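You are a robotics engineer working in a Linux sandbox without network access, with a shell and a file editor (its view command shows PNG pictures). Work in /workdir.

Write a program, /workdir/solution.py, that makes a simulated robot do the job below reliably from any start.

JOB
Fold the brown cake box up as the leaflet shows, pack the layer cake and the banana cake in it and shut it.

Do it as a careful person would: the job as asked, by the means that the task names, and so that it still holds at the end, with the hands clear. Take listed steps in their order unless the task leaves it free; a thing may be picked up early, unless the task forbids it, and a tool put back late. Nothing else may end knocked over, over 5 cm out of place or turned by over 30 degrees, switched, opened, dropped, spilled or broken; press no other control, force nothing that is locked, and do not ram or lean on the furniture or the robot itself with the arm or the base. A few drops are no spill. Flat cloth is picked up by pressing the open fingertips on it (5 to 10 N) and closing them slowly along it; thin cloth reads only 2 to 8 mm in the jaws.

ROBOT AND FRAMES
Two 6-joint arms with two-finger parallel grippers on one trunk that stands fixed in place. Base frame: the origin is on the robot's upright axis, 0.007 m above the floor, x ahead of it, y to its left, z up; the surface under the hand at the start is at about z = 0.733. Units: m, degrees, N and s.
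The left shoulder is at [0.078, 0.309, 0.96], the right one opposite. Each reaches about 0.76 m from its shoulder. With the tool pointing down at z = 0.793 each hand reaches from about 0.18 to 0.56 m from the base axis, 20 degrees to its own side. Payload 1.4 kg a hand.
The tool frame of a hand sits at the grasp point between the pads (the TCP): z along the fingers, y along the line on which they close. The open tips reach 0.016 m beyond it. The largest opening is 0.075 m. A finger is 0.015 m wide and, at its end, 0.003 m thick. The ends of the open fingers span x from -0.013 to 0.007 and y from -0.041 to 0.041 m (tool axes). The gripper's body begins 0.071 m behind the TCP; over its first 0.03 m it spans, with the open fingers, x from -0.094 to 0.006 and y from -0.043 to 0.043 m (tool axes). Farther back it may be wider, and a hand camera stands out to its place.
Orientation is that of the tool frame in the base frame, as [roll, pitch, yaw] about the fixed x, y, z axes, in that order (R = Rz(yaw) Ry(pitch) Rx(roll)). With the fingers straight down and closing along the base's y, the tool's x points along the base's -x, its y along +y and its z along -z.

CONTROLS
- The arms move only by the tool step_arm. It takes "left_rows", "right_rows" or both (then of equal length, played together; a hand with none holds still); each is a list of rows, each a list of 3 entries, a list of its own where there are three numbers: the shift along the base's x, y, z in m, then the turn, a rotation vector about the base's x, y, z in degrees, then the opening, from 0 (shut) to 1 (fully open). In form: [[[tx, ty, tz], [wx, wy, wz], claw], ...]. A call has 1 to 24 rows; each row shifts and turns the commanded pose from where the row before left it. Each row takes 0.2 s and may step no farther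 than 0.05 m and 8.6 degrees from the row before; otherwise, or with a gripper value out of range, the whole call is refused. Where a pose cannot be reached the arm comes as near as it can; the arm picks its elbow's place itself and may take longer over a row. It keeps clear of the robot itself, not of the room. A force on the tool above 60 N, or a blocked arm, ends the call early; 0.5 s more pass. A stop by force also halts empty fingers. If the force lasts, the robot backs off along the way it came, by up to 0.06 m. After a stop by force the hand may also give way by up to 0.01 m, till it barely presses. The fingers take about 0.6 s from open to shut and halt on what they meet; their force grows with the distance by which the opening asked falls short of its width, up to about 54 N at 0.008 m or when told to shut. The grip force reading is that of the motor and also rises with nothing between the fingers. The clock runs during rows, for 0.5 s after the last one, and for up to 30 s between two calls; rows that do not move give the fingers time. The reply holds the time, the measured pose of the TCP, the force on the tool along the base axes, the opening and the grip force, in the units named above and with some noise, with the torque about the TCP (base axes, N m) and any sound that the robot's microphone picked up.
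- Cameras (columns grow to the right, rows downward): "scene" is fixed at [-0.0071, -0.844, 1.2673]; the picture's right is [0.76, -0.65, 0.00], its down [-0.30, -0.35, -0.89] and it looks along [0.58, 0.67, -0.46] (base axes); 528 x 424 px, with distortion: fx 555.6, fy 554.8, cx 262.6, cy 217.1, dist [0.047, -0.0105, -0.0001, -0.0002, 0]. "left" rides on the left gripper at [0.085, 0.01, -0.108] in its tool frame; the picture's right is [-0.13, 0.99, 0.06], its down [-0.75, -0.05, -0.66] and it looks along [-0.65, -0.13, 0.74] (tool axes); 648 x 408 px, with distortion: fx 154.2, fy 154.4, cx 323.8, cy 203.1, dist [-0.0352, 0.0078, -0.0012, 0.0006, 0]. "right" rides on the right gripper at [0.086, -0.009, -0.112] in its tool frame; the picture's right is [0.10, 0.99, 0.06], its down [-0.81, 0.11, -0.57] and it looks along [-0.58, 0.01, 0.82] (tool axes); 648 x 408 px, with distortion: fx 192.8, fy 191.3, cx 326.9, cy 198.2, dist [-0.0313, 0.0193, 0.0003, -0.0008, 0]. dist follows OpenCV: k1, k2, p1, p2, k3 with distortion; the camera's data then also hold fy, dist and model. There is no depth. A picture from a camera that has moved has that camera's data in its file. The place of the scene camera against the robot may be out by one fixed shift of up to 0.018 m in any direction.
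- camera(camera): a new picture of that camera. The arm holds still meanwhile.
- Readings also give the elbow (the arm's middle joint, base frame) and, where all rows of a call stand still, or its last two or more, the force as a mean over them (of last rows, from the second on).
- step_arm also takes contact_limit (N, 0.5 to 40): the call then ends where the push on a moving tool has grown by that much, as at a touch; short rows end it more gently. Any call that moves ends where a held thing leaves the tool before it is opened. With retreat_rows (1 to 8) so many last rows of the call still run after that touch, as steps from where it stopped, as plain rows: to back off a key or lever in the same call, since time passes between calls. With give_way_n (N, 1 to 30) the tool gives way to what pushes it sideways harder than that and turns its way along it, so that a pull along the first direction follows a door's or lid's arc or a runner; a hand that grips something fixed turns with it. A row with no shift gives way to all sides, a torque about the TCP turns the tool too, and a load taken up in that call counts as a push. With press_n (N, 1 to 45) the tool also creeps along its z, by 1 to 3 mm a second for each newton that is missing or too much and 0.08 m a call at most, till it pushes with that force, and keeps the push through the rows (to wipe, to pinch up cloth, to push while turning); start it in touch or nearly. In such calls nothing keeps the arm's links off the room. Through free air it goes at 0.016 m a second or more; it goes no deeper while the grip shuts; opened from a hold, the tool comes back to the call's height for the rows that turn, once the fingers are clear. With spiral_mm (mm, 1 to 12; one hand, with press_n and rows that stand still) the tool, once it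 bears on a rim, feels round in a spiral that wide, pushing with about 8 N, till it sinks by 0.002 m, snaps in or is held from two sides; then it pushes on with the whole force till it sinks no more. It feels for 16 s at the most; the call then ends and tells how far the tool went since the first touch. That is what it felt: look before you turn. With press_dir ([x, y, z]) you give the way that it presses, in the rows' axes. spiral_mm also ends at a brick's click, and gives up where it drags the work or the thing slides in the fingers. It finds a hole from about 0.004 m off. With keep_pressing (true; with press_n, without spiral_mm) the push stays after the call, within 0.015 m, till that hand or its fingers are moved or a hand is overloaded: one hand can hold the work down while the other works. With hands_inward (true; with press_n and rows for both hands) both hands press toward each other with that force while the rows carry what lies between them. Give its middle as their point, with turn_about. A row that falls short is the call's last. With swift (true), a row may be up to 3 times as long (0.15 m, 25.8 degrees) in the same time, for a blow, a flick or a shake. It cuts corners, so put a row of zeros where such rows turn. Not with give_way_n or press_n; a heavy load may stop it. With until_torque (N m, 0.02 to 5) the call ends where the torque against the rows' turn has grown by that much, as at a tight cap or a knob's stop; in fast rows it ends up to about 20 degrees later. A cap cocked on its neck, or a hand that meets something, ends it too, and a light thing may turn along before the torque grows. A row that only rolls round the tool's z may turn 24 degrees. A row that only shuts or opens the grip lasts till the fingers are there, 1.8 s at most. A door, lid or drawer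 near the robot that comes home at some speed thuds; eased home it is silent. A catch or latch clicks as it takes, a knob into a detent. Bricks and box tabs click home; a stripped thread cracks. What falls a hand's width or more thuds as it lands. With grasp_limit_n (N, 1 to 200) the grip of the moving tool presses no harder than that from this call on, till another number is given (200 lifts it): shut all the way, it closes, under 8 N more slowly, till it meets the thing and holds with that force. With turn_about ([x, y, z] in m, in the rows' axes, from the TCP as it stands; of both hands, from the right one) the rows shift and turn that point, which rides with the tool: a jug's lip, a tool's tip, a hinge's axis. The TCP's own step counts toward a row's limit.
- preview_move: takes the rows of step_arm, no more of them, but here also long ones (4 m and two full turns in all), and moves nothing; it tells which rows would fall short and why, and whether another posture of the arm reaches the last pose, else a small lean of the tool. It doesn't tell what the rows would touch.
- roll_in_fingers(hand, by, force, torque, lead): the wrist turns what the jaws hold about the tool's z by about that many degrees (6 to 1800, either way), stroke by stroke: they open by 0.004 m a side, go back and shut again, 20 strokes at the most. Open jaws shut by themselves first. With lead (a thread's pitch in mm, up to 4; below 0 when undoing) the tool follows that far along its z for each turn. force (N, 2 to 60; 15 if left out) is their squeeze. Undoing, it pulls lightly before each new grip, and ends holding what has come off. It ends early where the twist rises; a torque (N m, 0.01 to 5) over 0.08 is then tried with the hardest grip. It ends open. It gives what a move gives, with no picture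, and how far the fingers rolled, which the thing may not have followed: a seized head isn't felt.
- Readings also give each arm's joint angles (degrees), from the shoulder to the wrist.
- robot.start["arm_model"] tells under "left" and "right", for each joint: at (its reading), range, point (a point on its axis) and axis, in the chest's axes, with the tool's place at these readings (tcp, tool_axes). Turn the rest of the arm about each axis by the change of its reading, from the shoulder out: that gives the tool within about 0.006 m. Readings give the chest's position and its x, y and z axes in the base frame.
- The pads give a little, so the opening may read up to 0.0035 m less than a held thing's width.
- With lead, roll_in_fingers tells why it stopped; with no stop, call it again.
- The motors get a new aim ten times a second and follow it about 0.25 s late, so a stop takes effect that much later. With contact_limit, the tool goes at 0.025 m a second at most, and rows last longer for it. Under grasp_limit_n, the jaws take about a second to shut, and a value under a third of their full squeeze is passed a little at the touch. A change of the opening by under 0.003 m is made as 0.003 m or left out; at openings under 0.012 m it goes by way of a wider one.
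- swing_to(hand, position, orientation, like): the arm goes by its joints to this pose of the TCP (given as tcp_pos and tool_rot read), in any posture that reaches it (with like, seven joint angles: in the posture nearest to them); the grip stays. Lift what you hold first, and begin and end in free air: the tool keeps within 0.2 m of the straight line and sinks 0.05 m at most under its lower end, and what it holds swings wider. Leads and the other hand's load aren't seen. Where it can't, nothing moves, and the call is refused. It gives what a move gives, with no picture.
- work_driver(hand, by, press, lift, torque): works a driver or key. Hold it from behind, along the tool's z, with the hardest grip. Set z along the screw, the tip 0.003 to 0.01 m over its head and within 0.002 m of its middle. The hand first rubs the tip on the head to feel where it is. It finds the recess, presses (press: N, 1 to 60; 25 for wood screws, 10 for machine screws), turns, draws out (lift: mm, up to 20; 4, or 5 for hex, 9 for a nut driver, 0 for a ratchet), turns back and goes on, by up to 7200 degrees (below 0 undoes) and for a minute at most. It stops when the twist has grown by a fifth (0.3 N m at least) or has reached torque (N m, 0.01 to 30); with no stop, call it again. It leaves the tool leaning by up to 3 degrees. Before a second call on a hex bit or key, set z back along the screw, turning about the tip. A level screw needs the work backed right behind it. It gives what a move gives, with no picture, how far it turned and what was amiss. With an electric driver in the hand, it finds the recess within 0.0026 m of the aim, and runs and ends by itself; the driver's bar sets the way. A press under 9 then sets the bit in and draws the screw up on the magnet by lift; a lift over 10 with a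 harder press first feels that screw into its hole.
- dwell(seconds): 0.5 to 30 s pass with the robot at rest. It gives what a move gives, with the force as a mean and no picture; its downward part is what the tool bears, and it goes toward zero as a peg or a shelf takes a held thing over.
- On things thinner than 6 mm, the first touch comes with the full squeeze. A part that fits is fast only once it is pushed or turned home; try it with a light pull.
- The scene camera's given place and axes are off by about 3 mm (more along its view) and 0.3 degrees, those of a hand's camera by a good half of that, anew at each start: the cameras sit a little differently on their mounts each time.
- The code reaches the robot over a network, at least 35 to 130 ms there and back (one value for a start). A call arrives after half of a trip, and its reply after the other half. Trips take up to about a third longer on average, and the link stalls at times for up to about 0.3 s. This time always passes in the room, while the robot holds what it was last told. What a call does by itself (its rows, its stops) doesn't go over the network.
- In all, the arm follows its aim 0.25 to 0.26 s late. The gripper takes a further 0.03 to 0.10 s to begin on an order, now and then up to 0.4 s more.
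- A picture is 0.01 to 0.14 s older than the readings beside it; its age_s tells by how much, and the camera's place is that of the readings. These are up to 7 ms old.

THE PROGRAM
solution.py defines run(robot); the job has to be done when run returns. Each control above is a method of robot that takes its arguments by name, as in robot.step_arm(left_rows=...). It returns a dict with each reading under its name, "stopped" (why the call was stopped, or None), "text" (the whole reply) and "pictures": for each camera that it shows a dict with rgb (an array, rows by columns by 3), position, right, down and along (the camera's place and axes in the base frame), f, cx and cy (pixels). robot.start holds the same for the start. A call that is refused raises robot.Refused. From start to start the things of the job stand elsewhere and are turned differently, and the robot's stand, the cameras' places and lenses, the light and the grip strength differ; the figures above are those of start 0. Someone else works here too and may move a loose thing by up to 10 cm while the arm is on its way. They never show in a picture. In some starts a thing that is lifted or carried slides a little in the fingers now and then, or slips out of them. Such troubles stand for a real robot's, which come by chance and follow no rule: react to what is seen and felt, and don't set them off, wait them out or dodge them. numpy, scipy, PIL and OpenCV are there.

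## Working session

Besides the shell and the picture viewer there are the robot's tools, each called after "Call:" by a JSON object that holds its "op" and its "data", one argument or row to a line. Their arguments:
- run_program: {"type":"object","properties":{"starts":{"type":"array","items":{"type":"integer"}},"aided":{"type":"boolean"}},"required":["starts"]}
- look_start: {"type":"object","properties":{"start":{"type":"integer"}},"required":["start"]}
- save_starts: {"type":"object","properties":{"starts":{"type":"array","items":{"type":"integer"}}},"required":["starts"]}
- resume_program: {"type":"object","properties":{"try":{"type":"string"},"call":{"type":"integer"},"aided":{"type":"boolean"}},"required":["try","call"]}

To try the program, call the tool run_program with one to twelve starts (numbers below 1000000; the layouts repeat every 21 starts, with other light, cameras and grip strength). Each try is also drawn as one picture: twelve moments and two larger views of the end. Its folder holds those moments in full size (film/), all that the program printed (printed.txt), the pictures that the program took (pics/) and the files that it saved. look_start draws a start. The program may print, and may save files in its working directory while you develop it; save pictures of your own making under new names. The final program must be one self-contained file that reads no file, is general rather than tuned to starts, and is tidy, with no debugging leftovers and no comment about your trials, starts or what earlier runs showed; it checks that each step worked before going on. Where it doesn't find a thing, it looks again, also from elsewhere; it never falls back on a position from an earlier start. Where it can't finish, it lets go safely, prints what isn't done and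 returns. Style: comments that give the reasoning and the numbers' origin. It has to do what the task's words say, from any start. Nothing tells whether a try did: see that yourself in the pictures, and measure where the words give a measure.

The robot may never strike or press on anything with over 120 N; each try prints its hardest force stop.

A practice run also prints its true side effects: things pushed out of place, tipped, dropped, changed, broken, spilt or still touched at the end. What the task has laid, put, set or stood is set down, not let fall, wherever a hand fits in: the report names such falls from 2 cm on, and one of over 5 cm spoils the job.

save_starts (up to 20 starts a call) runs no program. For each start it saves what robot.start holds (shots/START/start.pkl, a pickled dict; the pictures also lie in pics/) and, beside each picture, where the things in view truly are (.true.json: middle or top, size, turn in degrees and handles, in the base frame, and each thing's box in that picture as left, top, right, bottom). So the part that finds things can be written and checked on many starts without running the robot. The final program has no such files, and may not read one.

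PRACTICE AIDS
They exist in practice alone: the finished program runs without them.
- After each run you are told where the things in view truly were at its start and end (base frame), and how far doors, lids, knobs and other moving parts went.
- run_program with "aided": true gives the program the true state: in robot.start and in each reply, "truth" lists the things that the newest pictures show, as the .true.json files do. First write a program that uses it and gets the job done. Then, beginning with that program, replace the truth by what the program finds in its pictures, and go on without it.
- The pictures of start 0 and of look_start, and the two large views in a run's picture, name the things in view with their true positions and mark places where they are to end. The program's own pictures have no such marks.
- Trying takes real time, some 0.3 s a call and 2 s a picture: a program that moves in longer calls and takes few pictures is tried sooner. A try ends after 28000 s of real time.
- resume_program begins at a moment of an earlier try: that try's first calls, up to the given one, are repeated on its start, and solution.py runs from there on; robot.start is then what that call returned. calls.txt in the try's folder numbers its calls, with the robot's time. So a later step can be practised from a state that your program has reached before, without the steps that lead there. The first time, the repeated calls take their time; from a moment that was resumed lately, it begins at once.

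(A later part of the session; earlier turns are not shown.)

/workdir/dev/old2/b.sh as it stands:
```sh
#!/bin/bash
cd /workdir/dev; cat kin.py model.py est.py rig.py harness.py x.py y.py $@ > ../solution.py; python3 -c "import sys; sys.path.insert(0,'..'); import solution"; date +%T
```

```bash
cd /workdir && wc -l src/*.py && cat dev/b.sh && cat dev/harness.py
```

```text
  107 src/a_geometry.py
  103 src/b_arms.py
   71 src/c_blank.py
  442 src/d_vision.py
  261 src/e_rig.py
  414 src/f_fold.py
  271 src/g_cakes.py
  177 src/h_lid.py
   34 src/i_run.py
 1880 total
#!/bin/bash
# b.sh [final | extra files]: builds solution.py, with the development harness unless "final"
cd /workdir/dev; if [ "$1" = final ]; then cat ../src/[a-y]_*.py; else cat ../src/[a-y]_*.py harness.py $@; fi > ../solution.py; python3 -c "import sys; sys.path.insert(0,'..'); import solution"; date +%T

import pickle, traceback, time, sys, base64, zlib
TK = {'near side':'right side','far side':'left side','near front ear':'right front ear','far front ear':'left front ear','near back ear':'right back ear','far back ear':'left back ear',
      'front':'front wall','top':'wall top','inner':'inner wall','back':'back wall','lid':'lid','near wing':'right lid wing','far wing':'left lid wing','flap':'lid flap'}
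SH = {k: ''.join(w[0] for w in k.split()) if ' ' in k else k[:2].upper() for k in TK}
class Rec:
    def __init__(self, robot):
        self.r = robot; self.start = robot.start; self.Refused = robot.Refused
        self.log = [('start', {}, robot.start)]; self.th = {}; self.see(robot.start)
    def see(self, out):
        self.now = {x['name'].replace('brown cake box ', ''): x for x in out.get('truth', [])}; self.th.update(self.now)
    def __getattr__(self, name):
        def f(**kw):
            if len(self.log) > 2500: raise RuntimeError("too many calls")
            out = getattr(self.r, name)(**kw); self.see(out)
            small = dict(out, pictures={k: dict(p, rgb=cv2.imencode('.png', np.asarray(p['rgb']))[1]) for k, p in out.get('pictures', {}).items()})
            self.log.append((name, kw, small))
            for l in out['text'].split('\n'):
                if name != 'camera' and not l.startswith(('left_', 'right_', 'chest', 'time_s', 'stops so')) and 'joints allow' not in l:
                    OUT.append('LEFT' if 'left the tool' in l else '{%d %s}' % (call(), re.sub(r'approached as far as the arm can|\(the readings.*|\(1 is at the shoulder\)', '', l)[:150]))
            return out
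        return f
NOTES, OUT, STATES, LOOKS, FIRST, BLOB, REC, RIG, OFF, SHOWN, STEP, LAST, MOCK = [], [], {}, {}, 0, None, None, None, np.zeros(4), {}, 0, 99, False
def call(): return FIRST + len(REC.log) - 1
def f0(a): return ','.join('%.0f' % (x + 0.0) for x in np.round(np.ravel(a)) + 0.0)
def note(*a):
    NOTES.append('[%d] ' % call() + ' '.join(map(str, (*OUT, *a)))); OUT.clear()
def tplace(th):
    b = th['brown cake box']; yaw = (b['yaw'] + 360) % 360 - 180
    return np.r_[np.array(b['centre']) * 1000, yaw]
def tnow(k): return REC.th.get(TK[k], {}).get('now', 0)
def changes():
    o = ['%s=%.0f' % (SH[k], tnow(k)) for k in TK if abs(tnow(k) - SHOWN.get(k, 0)) > 2.5 and not SHOWN.update({k: tnow(k)})]
    b = REC.th.get('brown cake box')
    if b and (abs(tplace(REC.th) - SHOWN.get('box', 0)) > (6, 6, 3, 3)).any(): SHOWN['box'] = tplace(REC.th); o.append('box' + f0(SHOWN['box']) + (' t%d' % b['tilt'] if b['tilt'] else ''))
    for n in CAKES:
        c = REC.th.get(n)
        if c and abs(np.r_[np.array(c['centre']) * 1000, c['tilt']] - SHOWN.get(n, 0)).max() > 4: SHOWN[n] = np.r_[np.array(c['centre']) * 1000, c['tilt']]; o.append(n[:3] + f0(SHOWN[n]))
    return ' '.join(o)
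def save():
    STATES[call()] = pickle.dumps(dict(step=STEP, off=OFF, shown=SHOWN, x=RIG.belief.x, cov=RIG.belief.cov, heard=RIG.heard, cakes={k: c.numbers for k, c in RIG.cakes.items()},
                                       hands=[{k: v for k, v in vars(h).items() if k != 'rig'} for h in RIG.hands]))
def wrap(owner, name, before=None, after=None):
    get, put = (owner.__getitem__, owner.__setitem__) if isinstance(owner, dict) else (lambda n: getattr(owner, n), lambda n, v: setattr(owner, n, v))
    f = get(name)
    def g(*a, **k):
        if before: before(*a, **k)
        try: r = f(*a, **k)
        except Upset as e:
            if not hasattr(e, 'told'): e.told = 1; OUT.append('UPSET(%s %s@%d)' % (e, name, call()))
            raise
        if after: after(r, *a, **k)
        return r
    put(name, g)
def after_track(ok, rig, views):
    e = f0((rig.belief.place - tplace(REC.th) - OFF)[[0, 1, 3]]) if REC.th else f0(rig.belief.place[[0, 1, 3]])
    prior = dict(zip(CREASES, np.sqrt(np.diag(LOOKS[call()][1]))[54:]))
    bad = ['%s~%.0f' % (SH[k], a) for k, a in rig.belief.folds.items() if (abs(a - tnow(k)) > 2.5 or not REC.th) and prior[k] > 2.5]
    OUT.append('<%d %s%s %s>' % (call(), '' if ok else 'FAIL ', f0(100 * np.array(SHARES)), ' '.join([e] + bad)))
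SHARES = []
def before_track(rig, views): SHARES.clear(); LOOKS[call()] = (rig.belief.x.copy(), rig.belief.cov.copy())
def order_check(r, h, T, push):
    q = h.ordered; m = min((q - LOW).min(), (HIGH - q).min()); short = norm(chain(h.name, solve(h.name, inv(RIG.belief.correction(h.name, q)) @ T))[0][:3, 3] - (inv(RIG.belief.correction(h.name, q)) @ T)[:3, 3])
    if m < -2 or short > 2:
        w = [f.name for f in traceback.extract_stack() if f.name not in ('g', 'order_check', 'rows_for', 'play', 'move', 'settle')][-2:]
        k = 'LIMIT(%s J%d' % ('/'.join(w), 1 + np.minimum(q - LOW, HIGH - q).argmin()); v = max(-m, short)
        old = [o for o in OUT if str(o).startswith(k)]
        for o in old: v = max(v, float(o.split()[-1][:-1])); OUT.remove(o)
        OUT.append('%s %.0f)' % (k, v))
def instrument():
    G = globals()
    wrap(Belief, 'fitted', None, lambda r, *a, **k: SHARES.extend(r[1]))
    wrap(Rig, 'track', before_track, after_track); wrap(Rig, 'look', lambda *a, **k: save()); wrap(Hand, 'order', None, order_check); wrap(Hand, 'play')
    wrap(Rig, 'dwell', None, lambda r, rig, s: s > 2 and REC.th and OUT.append('(%s)' % changes()))
    for o, names in ((Crease, 'stroke bend press_over'), (Front, 'swing_up push_up set_top roll_in press_top'),
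                     (G, 'hold drag_cake carry_cake hold_front lift_by_flap stand_back_wall push_lid tuck_flap')):
        for n in names.split(): wrap(o, n, None, lambda r, *a, n=n, **k: OUT.append('%s: %s' % (n, changes())))
    for n in 'fold_up fold_ear slide_box'.split(): wrap(G, n, None, lambda r, *a, n=n, **k: note(changes()))
    wrap(G, 'grip_gently', None, lambda r, h, w, y, f: OUT.append('grip %.1f/%.1f+%.0f %.1fN' % (h.width, w, y - w - 4, h.squeeze)))
    def gd(g): return 'p%.0fr%.0fo%.0f' % (np.degrees(np.arcsin(abs(g[0, 2]))), np.degrees(np.arcsin(abs(g[2, 1]))), apply(g, TIP)[0]) + 's' * int(abs(g[0, 1]) > .1)
    wrap(G, 'carry_cake', lambda rig, c, g, T, h: OUT.append('CARRY:%s:%s>%s' % (c.name[0], gd(g), f0(T[:2, 3]))))
    wrap(G, 'drag_cake', lambda rig, c, g, w: OUT.append('DRAG:%s:%s>%s(%s)' % (c.name[0], gd(g), f0((c.frame @ w[-1])[:2, 3]), f0([*w[-1][:2, 3], bearing(*w[-1][:2, 0])]))))
    def cal(r, rig):
        if REC.th: OFF[:] = rig.belief.place - tplace(REC.th)
        OUT.append('cal %s off %s' % (f0(100 * np.array(SHARES[-14:])), f0(OFF)))
    wrap(G, 'calibrate', lambda rig: SHARES.clear(), cal)
    def cakefit(r, *a, **k):
        if sys._getframe(2).f_code.co_name == '<genexpr>': return
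        c, q = r; t = REC.th.get(c.name); OUT.append('<%d %s q%.0f %s>' % (call(), c.name[:3], 100 * q, f0(np.r_[c.numbers[:2] - OFF[:2] - 1000 * np.array(t['centre'][:2]), (c.numbers[3] - t['yaw'] + 90) % 180 - 90]) if t else f0(c.numbers)))
    wrap(G, 'fit_cake', None, cakefit)
    wrap(G, 'find_cake', lambda *a: LOOKS.update({call(): (RIG.belief.x.copy(), RIG.belief.cov.copy())}), lambda r, b, v, n: r[1] < .76 - .03 * len(v) and OUT.append('<%d no %s%.0f>' % (call(), n[:3], 100 * r[1])))
    def made(r, rig, robot):
        global RIG; RIG = rig
        if BLOB:
            rig.belief = Belief(ST['x'], ST['cov']); rig.heard = ST['heard']; rig.cakes = {k: Cake(k, *c) for k, c in ST['cakes'].items()}
            for h, v in zip(rig.hands, ST['hands']): vars(h).update(v)
    wrap(Rig, '__init__', None, made)
    def step(i, name, f):
        def g(rig):
            global STEP; STEP = i; save()
            try: f(rig)
            except Failed as e: note('FAILED', e, changes()); raise
            note(changes(), '#%d done' % i)
        return name, g
    STEPS[:] = [step(i, *s) for i, s in enumerate(STEPS) if STEP <= i <= LAST]
real_run = run
def run(robot):
    global REC, ST, STEP, FIRST
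    REC = Rec(robot)
    if BLOB: FIRST, blob = BLOB[min(BLOB, key=lambda t: abs(t - robot.start['time_s']))]; ST = pickle.loads(zlib.decompress(base64.b64decode(blob))); STEP = ST['step']; OFF[:] = ST['off']; SHOWN.update(ST['shown'])
    instrument()
    try: real_run(REC)
    except Exception:
        e = sys.exc_info(); note('EXC', repr(e[1]), ' < '.join('%s:%d' % (f.name, f.lineno) for f in traceback.extract_tb(e[2])[:0:-1] if f.name != 'g')); print(NOTES[-1][-300:])
    finally:
        note('END', changes(), 'cpu %.0f' % time.process_time())
        if not MOCK: pickle.dump([None] * FIRST + REC.log, open('log.pkl', 'wb')); pickle.dump((STATES, LOOKS), open('states.pkl', 'wb'))
        open('notes.txt', 'w').write('\n'.join(NOTES) + '\n')
```

```bash
cd /workdir && cat src/e_rig.py src/f_fold.py
```

```text
# ---------------------------------------------------------------- moving

# The joints are springs, so a push is made by ordering a hand beyond its goal. All three figures come from comparing
# orders, readings and pictures under load.
STIFFNESS = np.array([80e3, 80e3, 80e3, 10e3, 10e3, 10e3])  # N mm a radian
FRICTION = np.array([0.06, 0.22, 0.1, 0.08, 0.1, 0.1])  # degrees by which a joint comes to rest behind its order
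FLEX = 0.15  # the links give by this share of the joints' give, unseen by the motors
MOST_GIVE = 24  # degrees; from about 28 on, the robot takes a joint for blocked and backs off
CLEAR = 75  # travelling height of a hand's lowest point; the walls stand 55 high


class Upset(Failed):
    """A move was stopped or missed its hold. The step may be tried again after a new look."""


def tries(count, what):
    """Numbers the tries at something, and gives up after the last."""
    yield from range(count)
    raise Failed(what)


@contextmanager
def attempt(*hands):
    """Frees the hands if the moves within are upset."""
    try:
        yield
    except Upset:
        for hand in hands:
            with suppress(Upset):
                hand.let_go()


class Hand:
    """One arm, steered by where its tool truly is and by the push that it should exert at its point of contact."""

    def __init__(self, rig, name):
        self.rig, self.name = rig, name
        self.command = self.goal = read_pose(name, rig.reply)
        self.gap, self.push, self.contact = JAWS, NONE, TIP
        self.ordered, self.lead = read_joints(name, rig.reply), np.zeros(6)

    @property
    def width(self):
        return 1000 * self.rig.reply[self.name + "_grip_width"]

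    @property
    def squeeze(self):
        return self.rig.reply[self.name + "_grip_force"]

    @property
    def tool(self):
        q = read_joints(self.name, self.rig.reply)
        return self.rig.belief.correction(self.name, q, slack=-FLEX * self.give(q, self.push)) @ read_pose(self.name, self.rig.reply)

    @property
    def miss(self):
        return apply(self.goal, self.contact) - apply(self.tool, self.contact)

    def levers(self, q):
        """How far the point of contact moves for a radian of each joint."""
        T, points, axes = chain(self.name, q)
        return np.cross(axes, apply(T, self.contact) - points)

    def give(self, q, push):
        return np.degrees(self.levers(q) @ push / STIFFNESS)

    def needed(self, limit):
        """The push that would take up most of what a loaded fingertip now misses its goal by."""
        J = self.levers(read_joints(self.name, self.rig.reply))
        push = self.push + 0.8 * np.linalg.solve(J.T @ (J / STIFFNESS[:, None]) + 0.7 * np.eye(3), self.miss)
        return push * min(1, limit / (norm(push) + 1e-9))

    def joints_for(self, T):
        q = solve(self.name, T)
        for _ in range(2):
            q = solve(self.name, inv(self.rig.belief.correction(self.name, q)) @ T)
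        return q

    def room(self, *poses):
        return min(room(self.joints_for(T)) for T in poses)

    def way_round(self, poses_for):
        """The jaws are alike, so each grip can be made two ways round (1 or -1). Gives the one that suits the joints."""
        return max((1, -1), key=lambda way: self.room(*poses_for(way)))

    def order(self, T, push):
        q = self.joints_for(T)
        if (q != np.clip(q, LOW, HIGH)).any():  # at a joint's stop the tilt gives way, not the fingertip's place
            tilted = chain(self.name, np.clip(q, LOW, HIGH))[0][:3, :3]
            q = solve(self.name, placed(tilted, apply(chain(self.name, q)[0], self.contact), self.contact))
        q = q + np.clip(self.give(q, push), -MOST_GIVE, MOST_GIVE)
        self.lead, self.ordered = np.clip(self.lead + 2 * (q - self.ordered), -FRICTION, FRICTION), q
        return chain(self.name, np.clip(q + self.lead, LOW, HIGH))[0]

    def rebase(self):
        """In free air, takes the measured pose for the ordered one, which cancels the arm's sag."""
        self.command = chain(self.name, solve(self.name, read_pose(self.name, self.rig.reply)) + self.lead)[0]

    def move(self, path=None, gap=None, push=None, speed=150, **options):
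        """Goes through poses, openings and pushes. Each is a list of waypoints, one value, or None to keep it."""
        legs = max(len(value) if isinstance(value, list) else 1 for value in (path, gap, push))
        lists = [value if isinstance(value, list) else [now if value is None else value] * legs
                 for value, now in ((path, self.goal), (gap, self.gap), (push, self.push))]
        steps = []
        for T, opening, force in zip(*lists):
            rows = max(1, norm((T - self.goal)[:3, 3]) / (0.2 * speed), norm(force - self.push) / 2.5,
                       norm(turn_between(self.goal, T)) / min(7.5, 0.08 * speed))
            steps += [(blend(self.goal, T, t), self.gap + t * (opening - self.gap), self.push + t * (force - self.push))
                      for t in np.linspace(0, 1, int(np.ceil(rows)) + 1)[1:]]
            self.goal, self.gap, self.push = T, opening, force
        self.play(steps, options)

    def rows_for(self, steps):
        """As many of the steps as fit in a call, as rows, and the step that each row belongs to."""
        rows, owners = [], []
        for i, (T, gap, push) in enumerate(steps):
            order = self.order(T, push)
            stride, turn = (order - self.command)[:3, 3], turn_between(self.command, order)
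            parts = 1 + int(max(norm(stride) / 49, norm(turn) / 8.5))
            if len(rows) + parts > 24:
                break
            rows += [[(stride / parts / 1000).tolist(), (turn / parts).tolist(), float(np.clip(gap / JAWS, 0, 1))]] * parts
            owners += [i] * parts
            self.command = order
        return rows, owners

    def play(self, steps, options):
        while steps:
            rows, owners = self.rows_for(steps)
            self.rig.take(self.rig.robot.step_arm(**{self.name + "_rows": rows}, **options))
            reply, done = self.rig.reply, owners[-1] + 1
            if reply["stopped"]:
                for hand in self.rig.hands:
                    hand.command = read_pose(hand.name, reply)
                if "left the tool" not in reply["stopped"]:
                    raise Upset(f"the {self.name} hand was stopped")
                # A card that turns in the jaws counts as having left them, which is harmless. But the stop drops
                # the orders of both hands, so the other one has to take up its push again.
                if self.rig.other(self).push.any():
                    self.rig.other(self).move()
                row = re.search(r"row (\d+)", reply["stopped"])
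                done = owners[min(int(row[1]), len(owners)) - 1 if row else -1]
            short = re.search(r"short by ([\d.]+) m", reply["text"])
            if short and float(short[1]) > 0.015:
                raise Upset(f"the {self.name} hand fell short")
            steps = steps[done:]

    def settle(self, within=1.5):
        """Repeats the order till the hand, in free air, is where it should be."""
        for _ in range(3):
            if norm(self.miss) > within:
                self.rebase()
                self.move()

    def lower(self, T):
        """Sinks to a pose in stages, each making up for the last one's miss. Gives whether nothing held it up."""
        start, stages = self.goal, 1 + int(norm((T - self.goal)[:3, 3]) / 12)
        for stage in range(stages):
            self.rebase()
            self.move(blend(start, T, (stage + 1) / stages), speed=35)
            if stage and self.miss[2] < -9:  # the first stage may only take up the joints' play
                return False
        return True

    def raised(self, T, height):
        """The pose lifted until the whole hand is at least so high above the table."""
        lowest = apply(T, np.vstack(hand_shapes(JAWS) + [CAMERA_LUMP]))[:, 2].min()
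        return shift(0, 0, max(0, self.rig.belief.place[2] + height - lowest)) @ T

    def travel(self, T, gap=None, height=CLEAR):
        """Goes up, across and down, each in a call of its own so that no corner is cut."""
        if self.push.any():
            self.move(push=NONE)
        self.contact = TIP
        A, B = self.raised(self.goal, height), self.raised(T, height)
        if A[2, 3] > self.goal[2, 3] + 1:
            self.move(A)
        self.rebase()
        # Across by the joints, so that the wrist turns the way that its stops allow.
        a, b = solve(self.name, A), solve(self.name, B)
        way = [self.raised(chain(self.name, q)[0], height) for q in np.linspace(a, b, int(np.abs(b - a).max() / 20) + 2)[1:-1]]
        self.move(way + [B], gap, speed=200)
        if B[2, 3] > T[2, 3]:
            self.settle(3)
            self.move(T, speed=120)

    def overlook(self, point, R, height=120):
        """Opens the hand above a point, or as near as the arm gets, so that its camera sees what lies around it."""
        T = pose(R, (*point[:2], self.rig.belief.place[2] + height))
        easy = unit((point - foot(self.name)) * (1, 1, 0)) * 330 + foot(self.name)
        poses = [shift(*(easy - point)[:2] * t, 0) @ T for t in np.linspace(0, 1, 21)]
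        self.travel(next((P for P in poses if self.room(P) > 3), poses[-1]), JAWS)

    def facing(self, point, yaw=0, pitch=0, roll=0):
        """Tool axes with the fingers down and the camera looking along the arm toward a point, or turned from there."""
        return rot(EZ, bearing(*(point - foot(self.name))[:2])) @ rot(EY, pitch) @ rot(EX, roll) @ rot(EZ, yaw) @ DOWN

    def rest(self, height=CLEAR):
        """Stands aside, with the camera turned toward the work."""
        side = SIDE[self.name]
        self.travel(pose(rot(EZ, -30 * side) @ DOWN, (320, 380 * side - 40, self.rig.belief.place[2] + 170)), JAWS, height)

    def let_go(self):
        """Drops all push, opens a little and draws the fingers back, from wherever the hand has got to."""
        self.goal, self.push = self.tool, NONE
        self.move(gap=min(JAWS, self.width + 14), grasp_limit_n=200)
        self.move(shift(0, 0, 15) @ self.goal @ shift(0, 0, -35), speed=80)


class Rig:
    """The robot, its latest readings and the belief about the scene."""

    def __init__(self, robot):
        self.robot, self.reply, self.belief, self.heard = robot, robot.start, Belief(), ""
        self.belief.place[2] = TABLE_Z
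        self.cakes, self.views, self.slips = {}, [], 0
        self.hands = self.left, self.right = Hand(self, "left"), Hand(self, "right")

    def other(self, hand):
        return self.right if hand is self.left else self.left

    def take(self, reply):
        self.reply = reply
        self.heard += str(reply.get("heard") or "")

    def dwell(self, seconds):
        self.take(self.robot.dwell(seconds=seconds))

    def view(self, name):
        return View(name, self.robot.camera(camera=name)["pictures"][name], self.reply)

    def at(self, fingers, closing, point, at=TIP):
        """The tool pose with its point `at` on a point of the box; the two directions are in the box's frame too."""
        return self.belief.box @ placed(aim(fingers, closing), np.asarray(point, float), at)

    def track(self, views):
        """Fits the box to pictures, the first of which must agree. Failing that, allows for its having been moved."""
        moved = self.belief
        for turn in range(3):
            if turn == 2:
                moved = Belief(self.belief.x, self.belief.cov)
                moved.place[:] = self.belief.jostled(50).fitted(views, WIDE)[0].place
            fit, shares = moved.jostled(10).fitted(views[:1] if turn == 1 else views)
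            if shares[0] > FITS:
                self.belief = fit
                return True
        return False

    def look(self, hand, u=0, v=0, R=None, height=120):
        """Measures the box from above its point (u, v), or else from elsewhere. Gives the creases' angles."""
        for du, dv, dz in ((0, 0, 0), (0, 0, 70), (-50, 60, 50), (30, -60, 30)):
            point = apply(self.belief.box, (u + du, v + dv, 0))
            with attempt(hand):
                hand.overlook(point, hand.facing(point) if R is None else R, height + dz)
            self.views = [self.view(hand.name), self.view("scene")]
            if self.track(self.views):
                return self.belief.folds
            R = None
        raise Failed("the box does not look as it should")


# ---------------------------------------------------------------- folding

# Fingers that point down reach about 480 from their arm's foot, less than the blank spans. So the box is slid between
# spots: out where a near crease is well on the table, in for the far ones, and midway between the arms for the front.
NEAR_SPOT, FAR_SPOT, FRONT_SPOT, LID_SPOT = (450, -170), (418, -230), (410, -20), (458, 0)


def find_box(rig):
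    views = [View(name, rig.reply["pictures"][name], rig.reply) for name in ("scene", "right", "left")]
    for i in tries(4, "the flat box is not to be seen clearly"):
        if belief := find_blank(views):
            rig.belief = belief
            if calibrate(rig):
                return
        for hand in rig.hands:
            point = np.array([400, (-250, -120, -380)[i % 3] + 350 * (hand is rig.left), 0.0])
            hand.overlook(point, hand.facing(point), 200)
        views = [rig.view(name) for name in ("scene", "right", "left")]


def calibrate(rig):
    """Each hand pictures the blank in postures that move every joint, which pins its errors down. Gives whether it did."""
    def learn(camera):
        fit, (share,) = rig.belief.fitted([rig.view(camera)], WIDE)
        rig.belief = fit if share > FITS else rig.belief
        return share > FITS

    postures = [(0, -10, 0, 150, 60), (75, -5, 25, 90, 40), (50, -25, -25, 120, 50), (0, -30, 0, 110, 20),
                (-75, -5, -25, 90, 40), (-50, -25, 25, 80, 80), (0, 15, 0, 80, 100)]
    for hand in rig.hands:
        hand.goal = hand.tool
    rig.right.rest()
    watched = learn("scene")
    for hand in rig.hands:
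        fits = 0
        for yaw, pitch, roll, height, back in postures:
            point = rig.belief.place[:3] + (0, 90 * SIDE[hand.name], height)
            poses = [pose(hand.facing(point, yaw, pitch, roll), point + d * hand.facing(point)[:, 0]) for d in range(back, 400, 10)]
            hand.move(next((T for T in poses if hand.room(T) > 4), max(poses, key=hand.room)), speed=200)
            fits += learn(hand.name)
        hand.rest()
        if fits < 4:
            return False
    # Had the blank been moved meanwhile, its move would have gone into the arms' errors.
    if watched and not learn("scene"):
        return False
    rig.belief.freeze()
    return True


class Crease:
    """A hand at a crease that lies on the table, with its jaws closing across it.

    Places are `out` from the crease and `z` above it; `tilt` leans the fingertips outward. The inner finger stands on
< truncated lines 318-378 >
        hand = self.hand
        hand.move(gap=0)
        out, _, z = apply(inv(self.rig.belief.box @ self.frame) @ hand.tool, TIP)
        arc = [self.pose(tilt, out - z * sind(tilt), z * cosd(tilt)) for tilt in np.linspace(0, held - 90, int(held - 80) // 9)]
        hand.move(arc, push=-2.5 * EZ)  # enough to keep the crease on the table
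        self.rig.dwell(seconds)
        hand.move(arc[-2::-1])
        hand.move(self.inner(0, out, z, 40), 40, NONE, speed=20)  # slowly, as the jaws follow late

    def press_over(self, angle, held, force):
        """Folds a standing panel far over and holds it there, so that it springs back less."""
        # The farther in the inner finger stands, the longer the outer one's lever can be at a tilt of 28 degrees.
        hand, pin = self.hand, min(60, JAWS - 9 - self.length * cosd(angle))
        lever, inward = 0.49 * pin, -(self.rig.belief.box @ self.frame)[:3, 0]

        def pinned(tilt, gap):
            return self.inner(tilt, -pin, 3, gap), gap

        def folded(a):
            reach = pin + lever * cosd(a) + CARD / 2 * sind(a), lever * sind(a) - CARD / 2 * (1 + cosd(a))
            return pinned(bearing(*reach), np.hypot(*reach))

        hand.travel(self.inner(0, -pin, 8, JAWS), JAWS)
        hand.settle()
        hand.contact = fingertip(-self.way, 50)
        hand.move(*pinned(0, JAWS), push=[NONE, -22 * EZ])
        hand.move(*map(list, zip(*[pinned(0, gap) for gap in np.linspace(JAWS, pin + 4, 5)[1:]])))
        hand.contact = fingertip(-self.way, 30)
        path = [pinned(tilt, pin * cosd(tilt) + 2) for tilt in (7, 14, 21)] + [folded(a) for a in np.linspace(120, held, 5)]
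        hand.move(*map(list, zip(*path[:-1])))
        hand.contact = TIP
        hand.move(*path[-1], force * (0.12 * inward - EZ))  # straight down, the finger would slide off the slope
        self.rig.dwell(8)
        hand.move(*map(list, zip(*path[::-1], pinned(0, 60))), -22 * EZ)
        hand.move(push=NONE)


def fold_up(rig, name, places, length, least, spot=None, force=25):
    """Folds a flat panel till it rests at `least` degrees or more, choosing each move by the angle that it has.
    The box is kept on its spot meanwhile: under slick pads it creeps, and the table's edge is near."""
    # Card held for 8 s springs back to 0.64 of the angle, less 7 degrees; under load the hand falls 4 degrees short.
    hand, held = rig.right, (least + 2 + 7) / 0.64 + 4

    def handiest():
        return max((Crease(hand, name, along, length) for along in places), key=lambda crease: min(crease.room, 3.5))

    def measured():
        for _ in range(2):
            low = rig.belief.folds[name] < 45
            if low == (handiest().look(100 if low else -80)[name] < 45):
                break
            rig.belief.expect(name, None, 15)
        return rig.belief.folds[name]

    levered = False
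    for _ in tries(12, f"the {name} does not stay up"):
        if (angle := measured()) >= least:
            return
        if spot:
            slide_box(rig.right, spot)
        crease, levered = handiest(), 21 < angle < 48 and not (levered and angle < 30)
        with attempt(hand):
            if angle < 30 and not levered:
                rig.belief.expect(name, angle + 10, 10)
                crease.stroke(1)
            elif levered:
                rig.belief.expect(name, 60, 20)
                crease.stand_up(angle - 4)  # a finger that expects the edge too high comes down on top of it
                crease.bend(118, 3)
            elif held < 156 and hand.room(crease.pose(held - 90, -20, 10)) > 3:  # farther over, the hand meets the base
                rig.belief.expect(name, 86, 12)
                hand.travel(crease.pose(0, 0, 24), JAWS)
                crease.bend(held, 8)
                held += 2
            else:
                rig.belief.expect(name, 88, 12)
                crease.press_over(angle, held + 4, force)
                held = min(168, held + 2)
        for ear in (child for child in CREASES if PANELS[child][0] == name):
            rig.belief.expect(ear, None, 8)  # the table bends the ears back while their side rises


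def slide_box(hand, spot):
    """Slides the box square to the robot onto a spot, by its upright near side."""
    rig, v = hand.rig, 55 if hand.name == "left" else -20
    target = lying(*spot, rig.belief.place[2], 0)
    for _ in tries(5, "the box does not slide into reach"):
        start = rig.belief.box
        if norm(rig.belief.place[:2] - spot) < 12 and abs(rig.belief.place[3]) < 4:
            return

        def grip(way):
            return placed(aim(-EZ, way * EX), np.array([-HALF_U, v, 14]))

        G = grip(hand.way_round(lambda way: [start @ grip(way), target @ grip(way)]))
        with attempt(hand):
            hand.travel(start @ G, JAWS)
            hand.move(gap=0)
            hand.move([blend(start, target, t) @ shift(0, 0, 3) @ G for t in (0.25, 0.5, 0.75, 1)], speed=80)
            hand.move(push=hand.needed(4))
            hand.move(shift(-17, 0, 0) @ hand.goal, 44, NONE, speed=20)  # as the side springs out, it shoves the box after the inner finger
            rig.belief.place[[0, 1, 3]] = *spot, 0
        rig.look(hand, 0, v - 20)


def hold(hand, u, v, force):
    """Pins the blank with shut fingers that lean away from the other hand."""
    side = SIDE[hand.name]
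    hand.travel(hand.rig.at((0.2, -0.7 * side, -1), side * EX, (u, v, 17)), 0)
    hand.move(shift(0, 0, -12) @ hand.goal, push=-2 * EZ, speed=15)  # stiff fingers on card make a hard knock
    hand.move(push=-force * EZ)


def fold_ear(hand, name):
    """Grips an ear from above and swings it far enough in to spring back square."""
    rig, su, sv = hand.rig, 1 if "far" in name else -1, 1 if "front" in name else -1
    held = 149 if "front" in name else 154  # a front ear past square would be in the inner wall's way

    def grip(angle, way, radius=47, outward=0):
        along = np.array([-su * sind(angle), sv * cosd(angle), 0])
        across = np.cross(along, EZ)
        return rig.at(-EZ, way * across, (su * HALF_U, sv * EAR_V, 32) + radius * along + su * sv * outward * across)

    for _ in tries(3, f"the {name} cannot be gripped"):
        rig.belief.expect(name, None, 10)
        start = max(0, rig.look(hand, 30 * su, 130 * sv)[name]) + 15
        way = hand.way_round(lambda way: [grip(angle, way) for angle in (start, 80, held)])
        with attempt(hand):
            # Seen edge-on, an ear hardly shows, so the jaws gather it from as far as 40 degrees outward.
            hand.travel(grip(start, way, 40, 16), JAWS)
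            hand.move([grip(start, way, 40, 8), grip(start, way, 40), grip(start, way)], [50, 25, 10])
            hand.move(gap=0)
            if not 1 < hand.width < 7:
                raise Upset
            hand.move([grip(angle, way) for angle in np.linspace(start, held, 18)], push=-3 * EZ)
            rig.dwell(6)
            hand.move([grip(angle, way) for angle in np.linspace(held, 90, 8)], push=NONE)
            hand.move(gap=25)
            return rig.belief.expect(name, 90, 2)


def fold_sides(rig):
    """The near side is finished last: while it still leans out, the hand that bends the far one has room above it."""
    side = (0, -55, 55), 53.4
    fold_up(rig, "near side", *side, 48)
    slide_box(rig.right, FAR_SPOT)
    fold_up(rig, "far side", *side, 84, FAR_SPOT)
    slide_box(rig.right, NEAR_SPOT)
    fold_up(rig, "near side", *side, 84, NEAR_SPOT, force=38)


def fold_ears(rig):
    slide_box(rig.right, FAR_SPOT)
    rig.right.rest()
    hold(rig.left, 0, 175, 15)
    for name in ("far back ear", "near back ear"):
        fold_ear(rig.right, name)
    rig.right.rest()
    make_room(rig)
    slide_box(rig.right, FRONT_SPOT)
    hold(rig.right, 0, -200, 15)
    for name in ("far front ear", "near front ear"):
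        fold_ear(rig.left, name)


class Front:
    """The left hand at the front wall. `curl` is the sum of the two creases of the narrow top."""
    FACE = HALF_V + CARD / 2

    def __init__(self, rig):
        self.rig, self.hand = rig, rig.left
        self.top = Crease(rig.left, "top", -10, 58.7)  # the edge between the two tabs

    @property
    def locked(self):
        """The proof is a click from each of the two tabs."""
        return self.rig.heard.count("click") >= 2

    def pose(self, tilt, v, z, finger):
        return self.rig.at((0, -sind(tilt), -cosd(tilt)), self.top.way * EY, (-5, v, z), finger)

    @staticmethod
    def inner_wall(front, curl, r):
        """The v and z of a point on the inner wall's outer face, r from its crease."""
        return outside("inner", 0, INNER_V + r, front=front, top=curl / 2, inner=curl / 2)[1:]

    def swing_up(self, curl):
        """Slips the fingers under the lifted inner wall and pushes it up; the front wall follows till it meets the ears."""
        hand = self.hand
        hand.travel(self.pose(58, 212, 30, TIP), 0)
        hand.move(self.pose(58, 202, 4, TIP))
        hand.settle()
        hand.move([self.pose(58, v, 1, TIP) for v in (198, 183)], push=-1.5 * EZ, speed=50)
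        for front, r, tilt, gap in ((5, 40, 56, 0), (12, 37, 52, 0), (20, 35, 48, 0), (30, 33, 42, 0), (40, 32, 36, 0), (50, 32, 32, 40),
                                    (60, 32, 32, 75), (70, 32, 32, 75), (80, 32, 32, 75), (88, 32, 32, 75), (90, 32, 32, 75)):
            push, hand.contact = hand.needed(9), fingertip(-self.top.way, gap)
            hand.move(self.pose(tilt, *self.inner_wall(front, curl + (85 - curl) * front / 90, r), hand.contact), gap, push, speed=60)

    def push_up(self):
        """Pushes a front wall that has sprung half open back against the ears, with the outer finger."""
        finger = fingertip(self.top.way, JAWS)
        self.hand.travel(self.pose(42, 150, 33, finger), JAWS, 120)
        self.hand.contact = finger
        self.hand.move([self.pose(42, v, 33, finger) for v in (110, self.FACE)], push=[NONE, -6 * self.rig.belief.box[:3, 1]], speed=60)

    def set_top(self):
        """Backs the front wall with the outer finger and presses the inner one flat on the top's inner edge. That sinks
        the ears and sets the crease that will spring the tabs down; else the inner wall might do all the bending."""
        hand, inward = self.hand, -self.rig.belief.box[:3, 1]
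        # A steeper finger would only press the inner wall onto the ears. Once the inner pad bears the load, the outer
        # finger comes off the wall, or its friction would jam the crease.
        for tilt, gap, z, down in ((42, 58, 30, 0), (56, 46, 26, 0), (63, 36, 24, 4), (63, 36, 22, 28), (57, 44, 15, 28)):
            hand.contact = fingertip(-self.top.way, gap, 6)
            hand.move(self.pose(tilt, self.FACE, z, fingertip(self.top.way, gap)), gap, 6 * inward - down * EZ, speed=40)
        self.rig.dwell(6)
        hand.move(push=NONE)

    def roll_in(self):
        """The inner finger rolls the inner wall down and squeezes its tabs home."""
        hand = self.hand
        for angle, r in ((120, 32), (135, 40), (145, 45), (152, 47), (152, 47)):
            v, z = self.inner_wall(90, angle, r)
            reach = self.FACE - v, max(0, z - 28)
            push, hand.contact = hand.needed(8), fingertip(self.top.way, np.hypot(*reach))
            hand.move(self.pose(bearing(*reach), self.FACE, min(z, 28), hand.contact), np.hypot(*reach), push, speed=40)
        # The tabs rub along the base and have to lift the inner wall by their length. So the squeeze acts at the very
        # bottom, and rocking the jaws keeps their friction from holding the wall down.
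        for z in (12, 3, 3):
            hand.move(self.pose(0, self.FACE, z, fingertip(self.top.way, 33)), 33, hand.needed(25))
        for _ in range(4):
            if hand.width > 3 * CARD + 2:
                self.squeeze(4, 200)
        if not self.locked:  # the tabs stand over their slots, and the slipping pads drag them down
            self.squeeze(20, 14)
            hand.move(push=-30 * EZ)
        hand.move(gap=hand.width + 5, push=NONE, grasp_limit_n=200)
        hand.move(gap=JAWS)

    def squeeze(self, z, force):
        """Takes both walls between the fingertips at a height, and rocks them."""
        hand, poses = self.hand, [self.pose(tilt, self.FACE, z, fingertip(self.top.way, 12)) for tilt in (8, 0)]
        hand.move(gap=23, push=NONE, grasp_limit_n=200)
        hand.move(poses[1])
        for _ in range(3):
            if abs(hand.miss[2]) > 4:
                hand.move(push=hand.needed(12))
        hand.move(gap=0, grasp_limit_n=force)
        hand.move(poses, push=-2 * EZ, speed=30)
        self.rig.dwell(2)

    def press_top(self):
        """Presses on the top, for tabs that stand over their slots. Set askew, the fingers' ends span its width."""
        T = self.rig.at(-EZ, self.top.way * (EX + EY), (-5, 78, WALL))
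        self.hand.travel(shift(0, 0, 12) @ T, 0)
        self.hand.settle()
        self.hand.move(T, push=[-2 * EZ, -30 * EZ], speed=20)
        self.hand.move(push=NONE)


def fold_front(rig):
    work, rig.heard = Front(rig), ""
    for _ in tries(9, "the front wall does not lock"):
        folds = work.top.look(90) if rig.belief.folds["front"] < 20 else rig.look(rig.left, -30, 70)
        front, curl = folds["front"], folds["top"] + folds["inner"]
        with attempt(rig.left, rig.right):
            if front > 80:  # it would have sprung open, had its tabs not caught in their slots
                work.press_top()
            else:
                if not rig.right.push.any() or norm(apply(inv(rig.belief.box) @ rig.right.tool, TIP)) > 50:
                    rig.left.rest()
                    hold(rig.right, 0, -20, 22)
                if front < 20 and curl < 10:
                    rig.belief.expect("top", folds["top"] + 4, 6)
                    work.top.stroke(4)
                    continue
                for name, angle, sigma in (("front", 70, 20), ("top", 55, 10), ("inner", 80, 20)):
                    rig.belief.expect(name, angle, sigma)
                work.swing_up(curl) if front < 20 else work.push_up()
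                work.set_top()
                work.roll_in()
        rig.left.rest()
        if work.locked:
            break
        rig.right.rest()
    for name, angle in (("front", 89.5), ("top", 82), ("inner", 97.5)):  # where the slots hold the inner wall
        rig.belief.expect(name, angle, 0.5)


def fold_wings_and_flap(rig):
    # The wings must lean in a little to pass inside the sides. The flap is left short of square: its spring against
    # the front wall is all that keeps the lid shut.
    for end, spot in (("far", FRONT_SPOT), ("near", LID_SPOT)):
        rig.belief.expect(end + " side", None, 3)
        rig.look(rig.right, 0, -40)
        slide_box(rig.right, spot)
        fold_up(rig, end + " wing", [-228], 45.2, max(92, rig.belief.folds[end + " side"] + 3), spot)
    fold_up(rig, "flap", [0], 45.8, 48, LID_SPOT)
```

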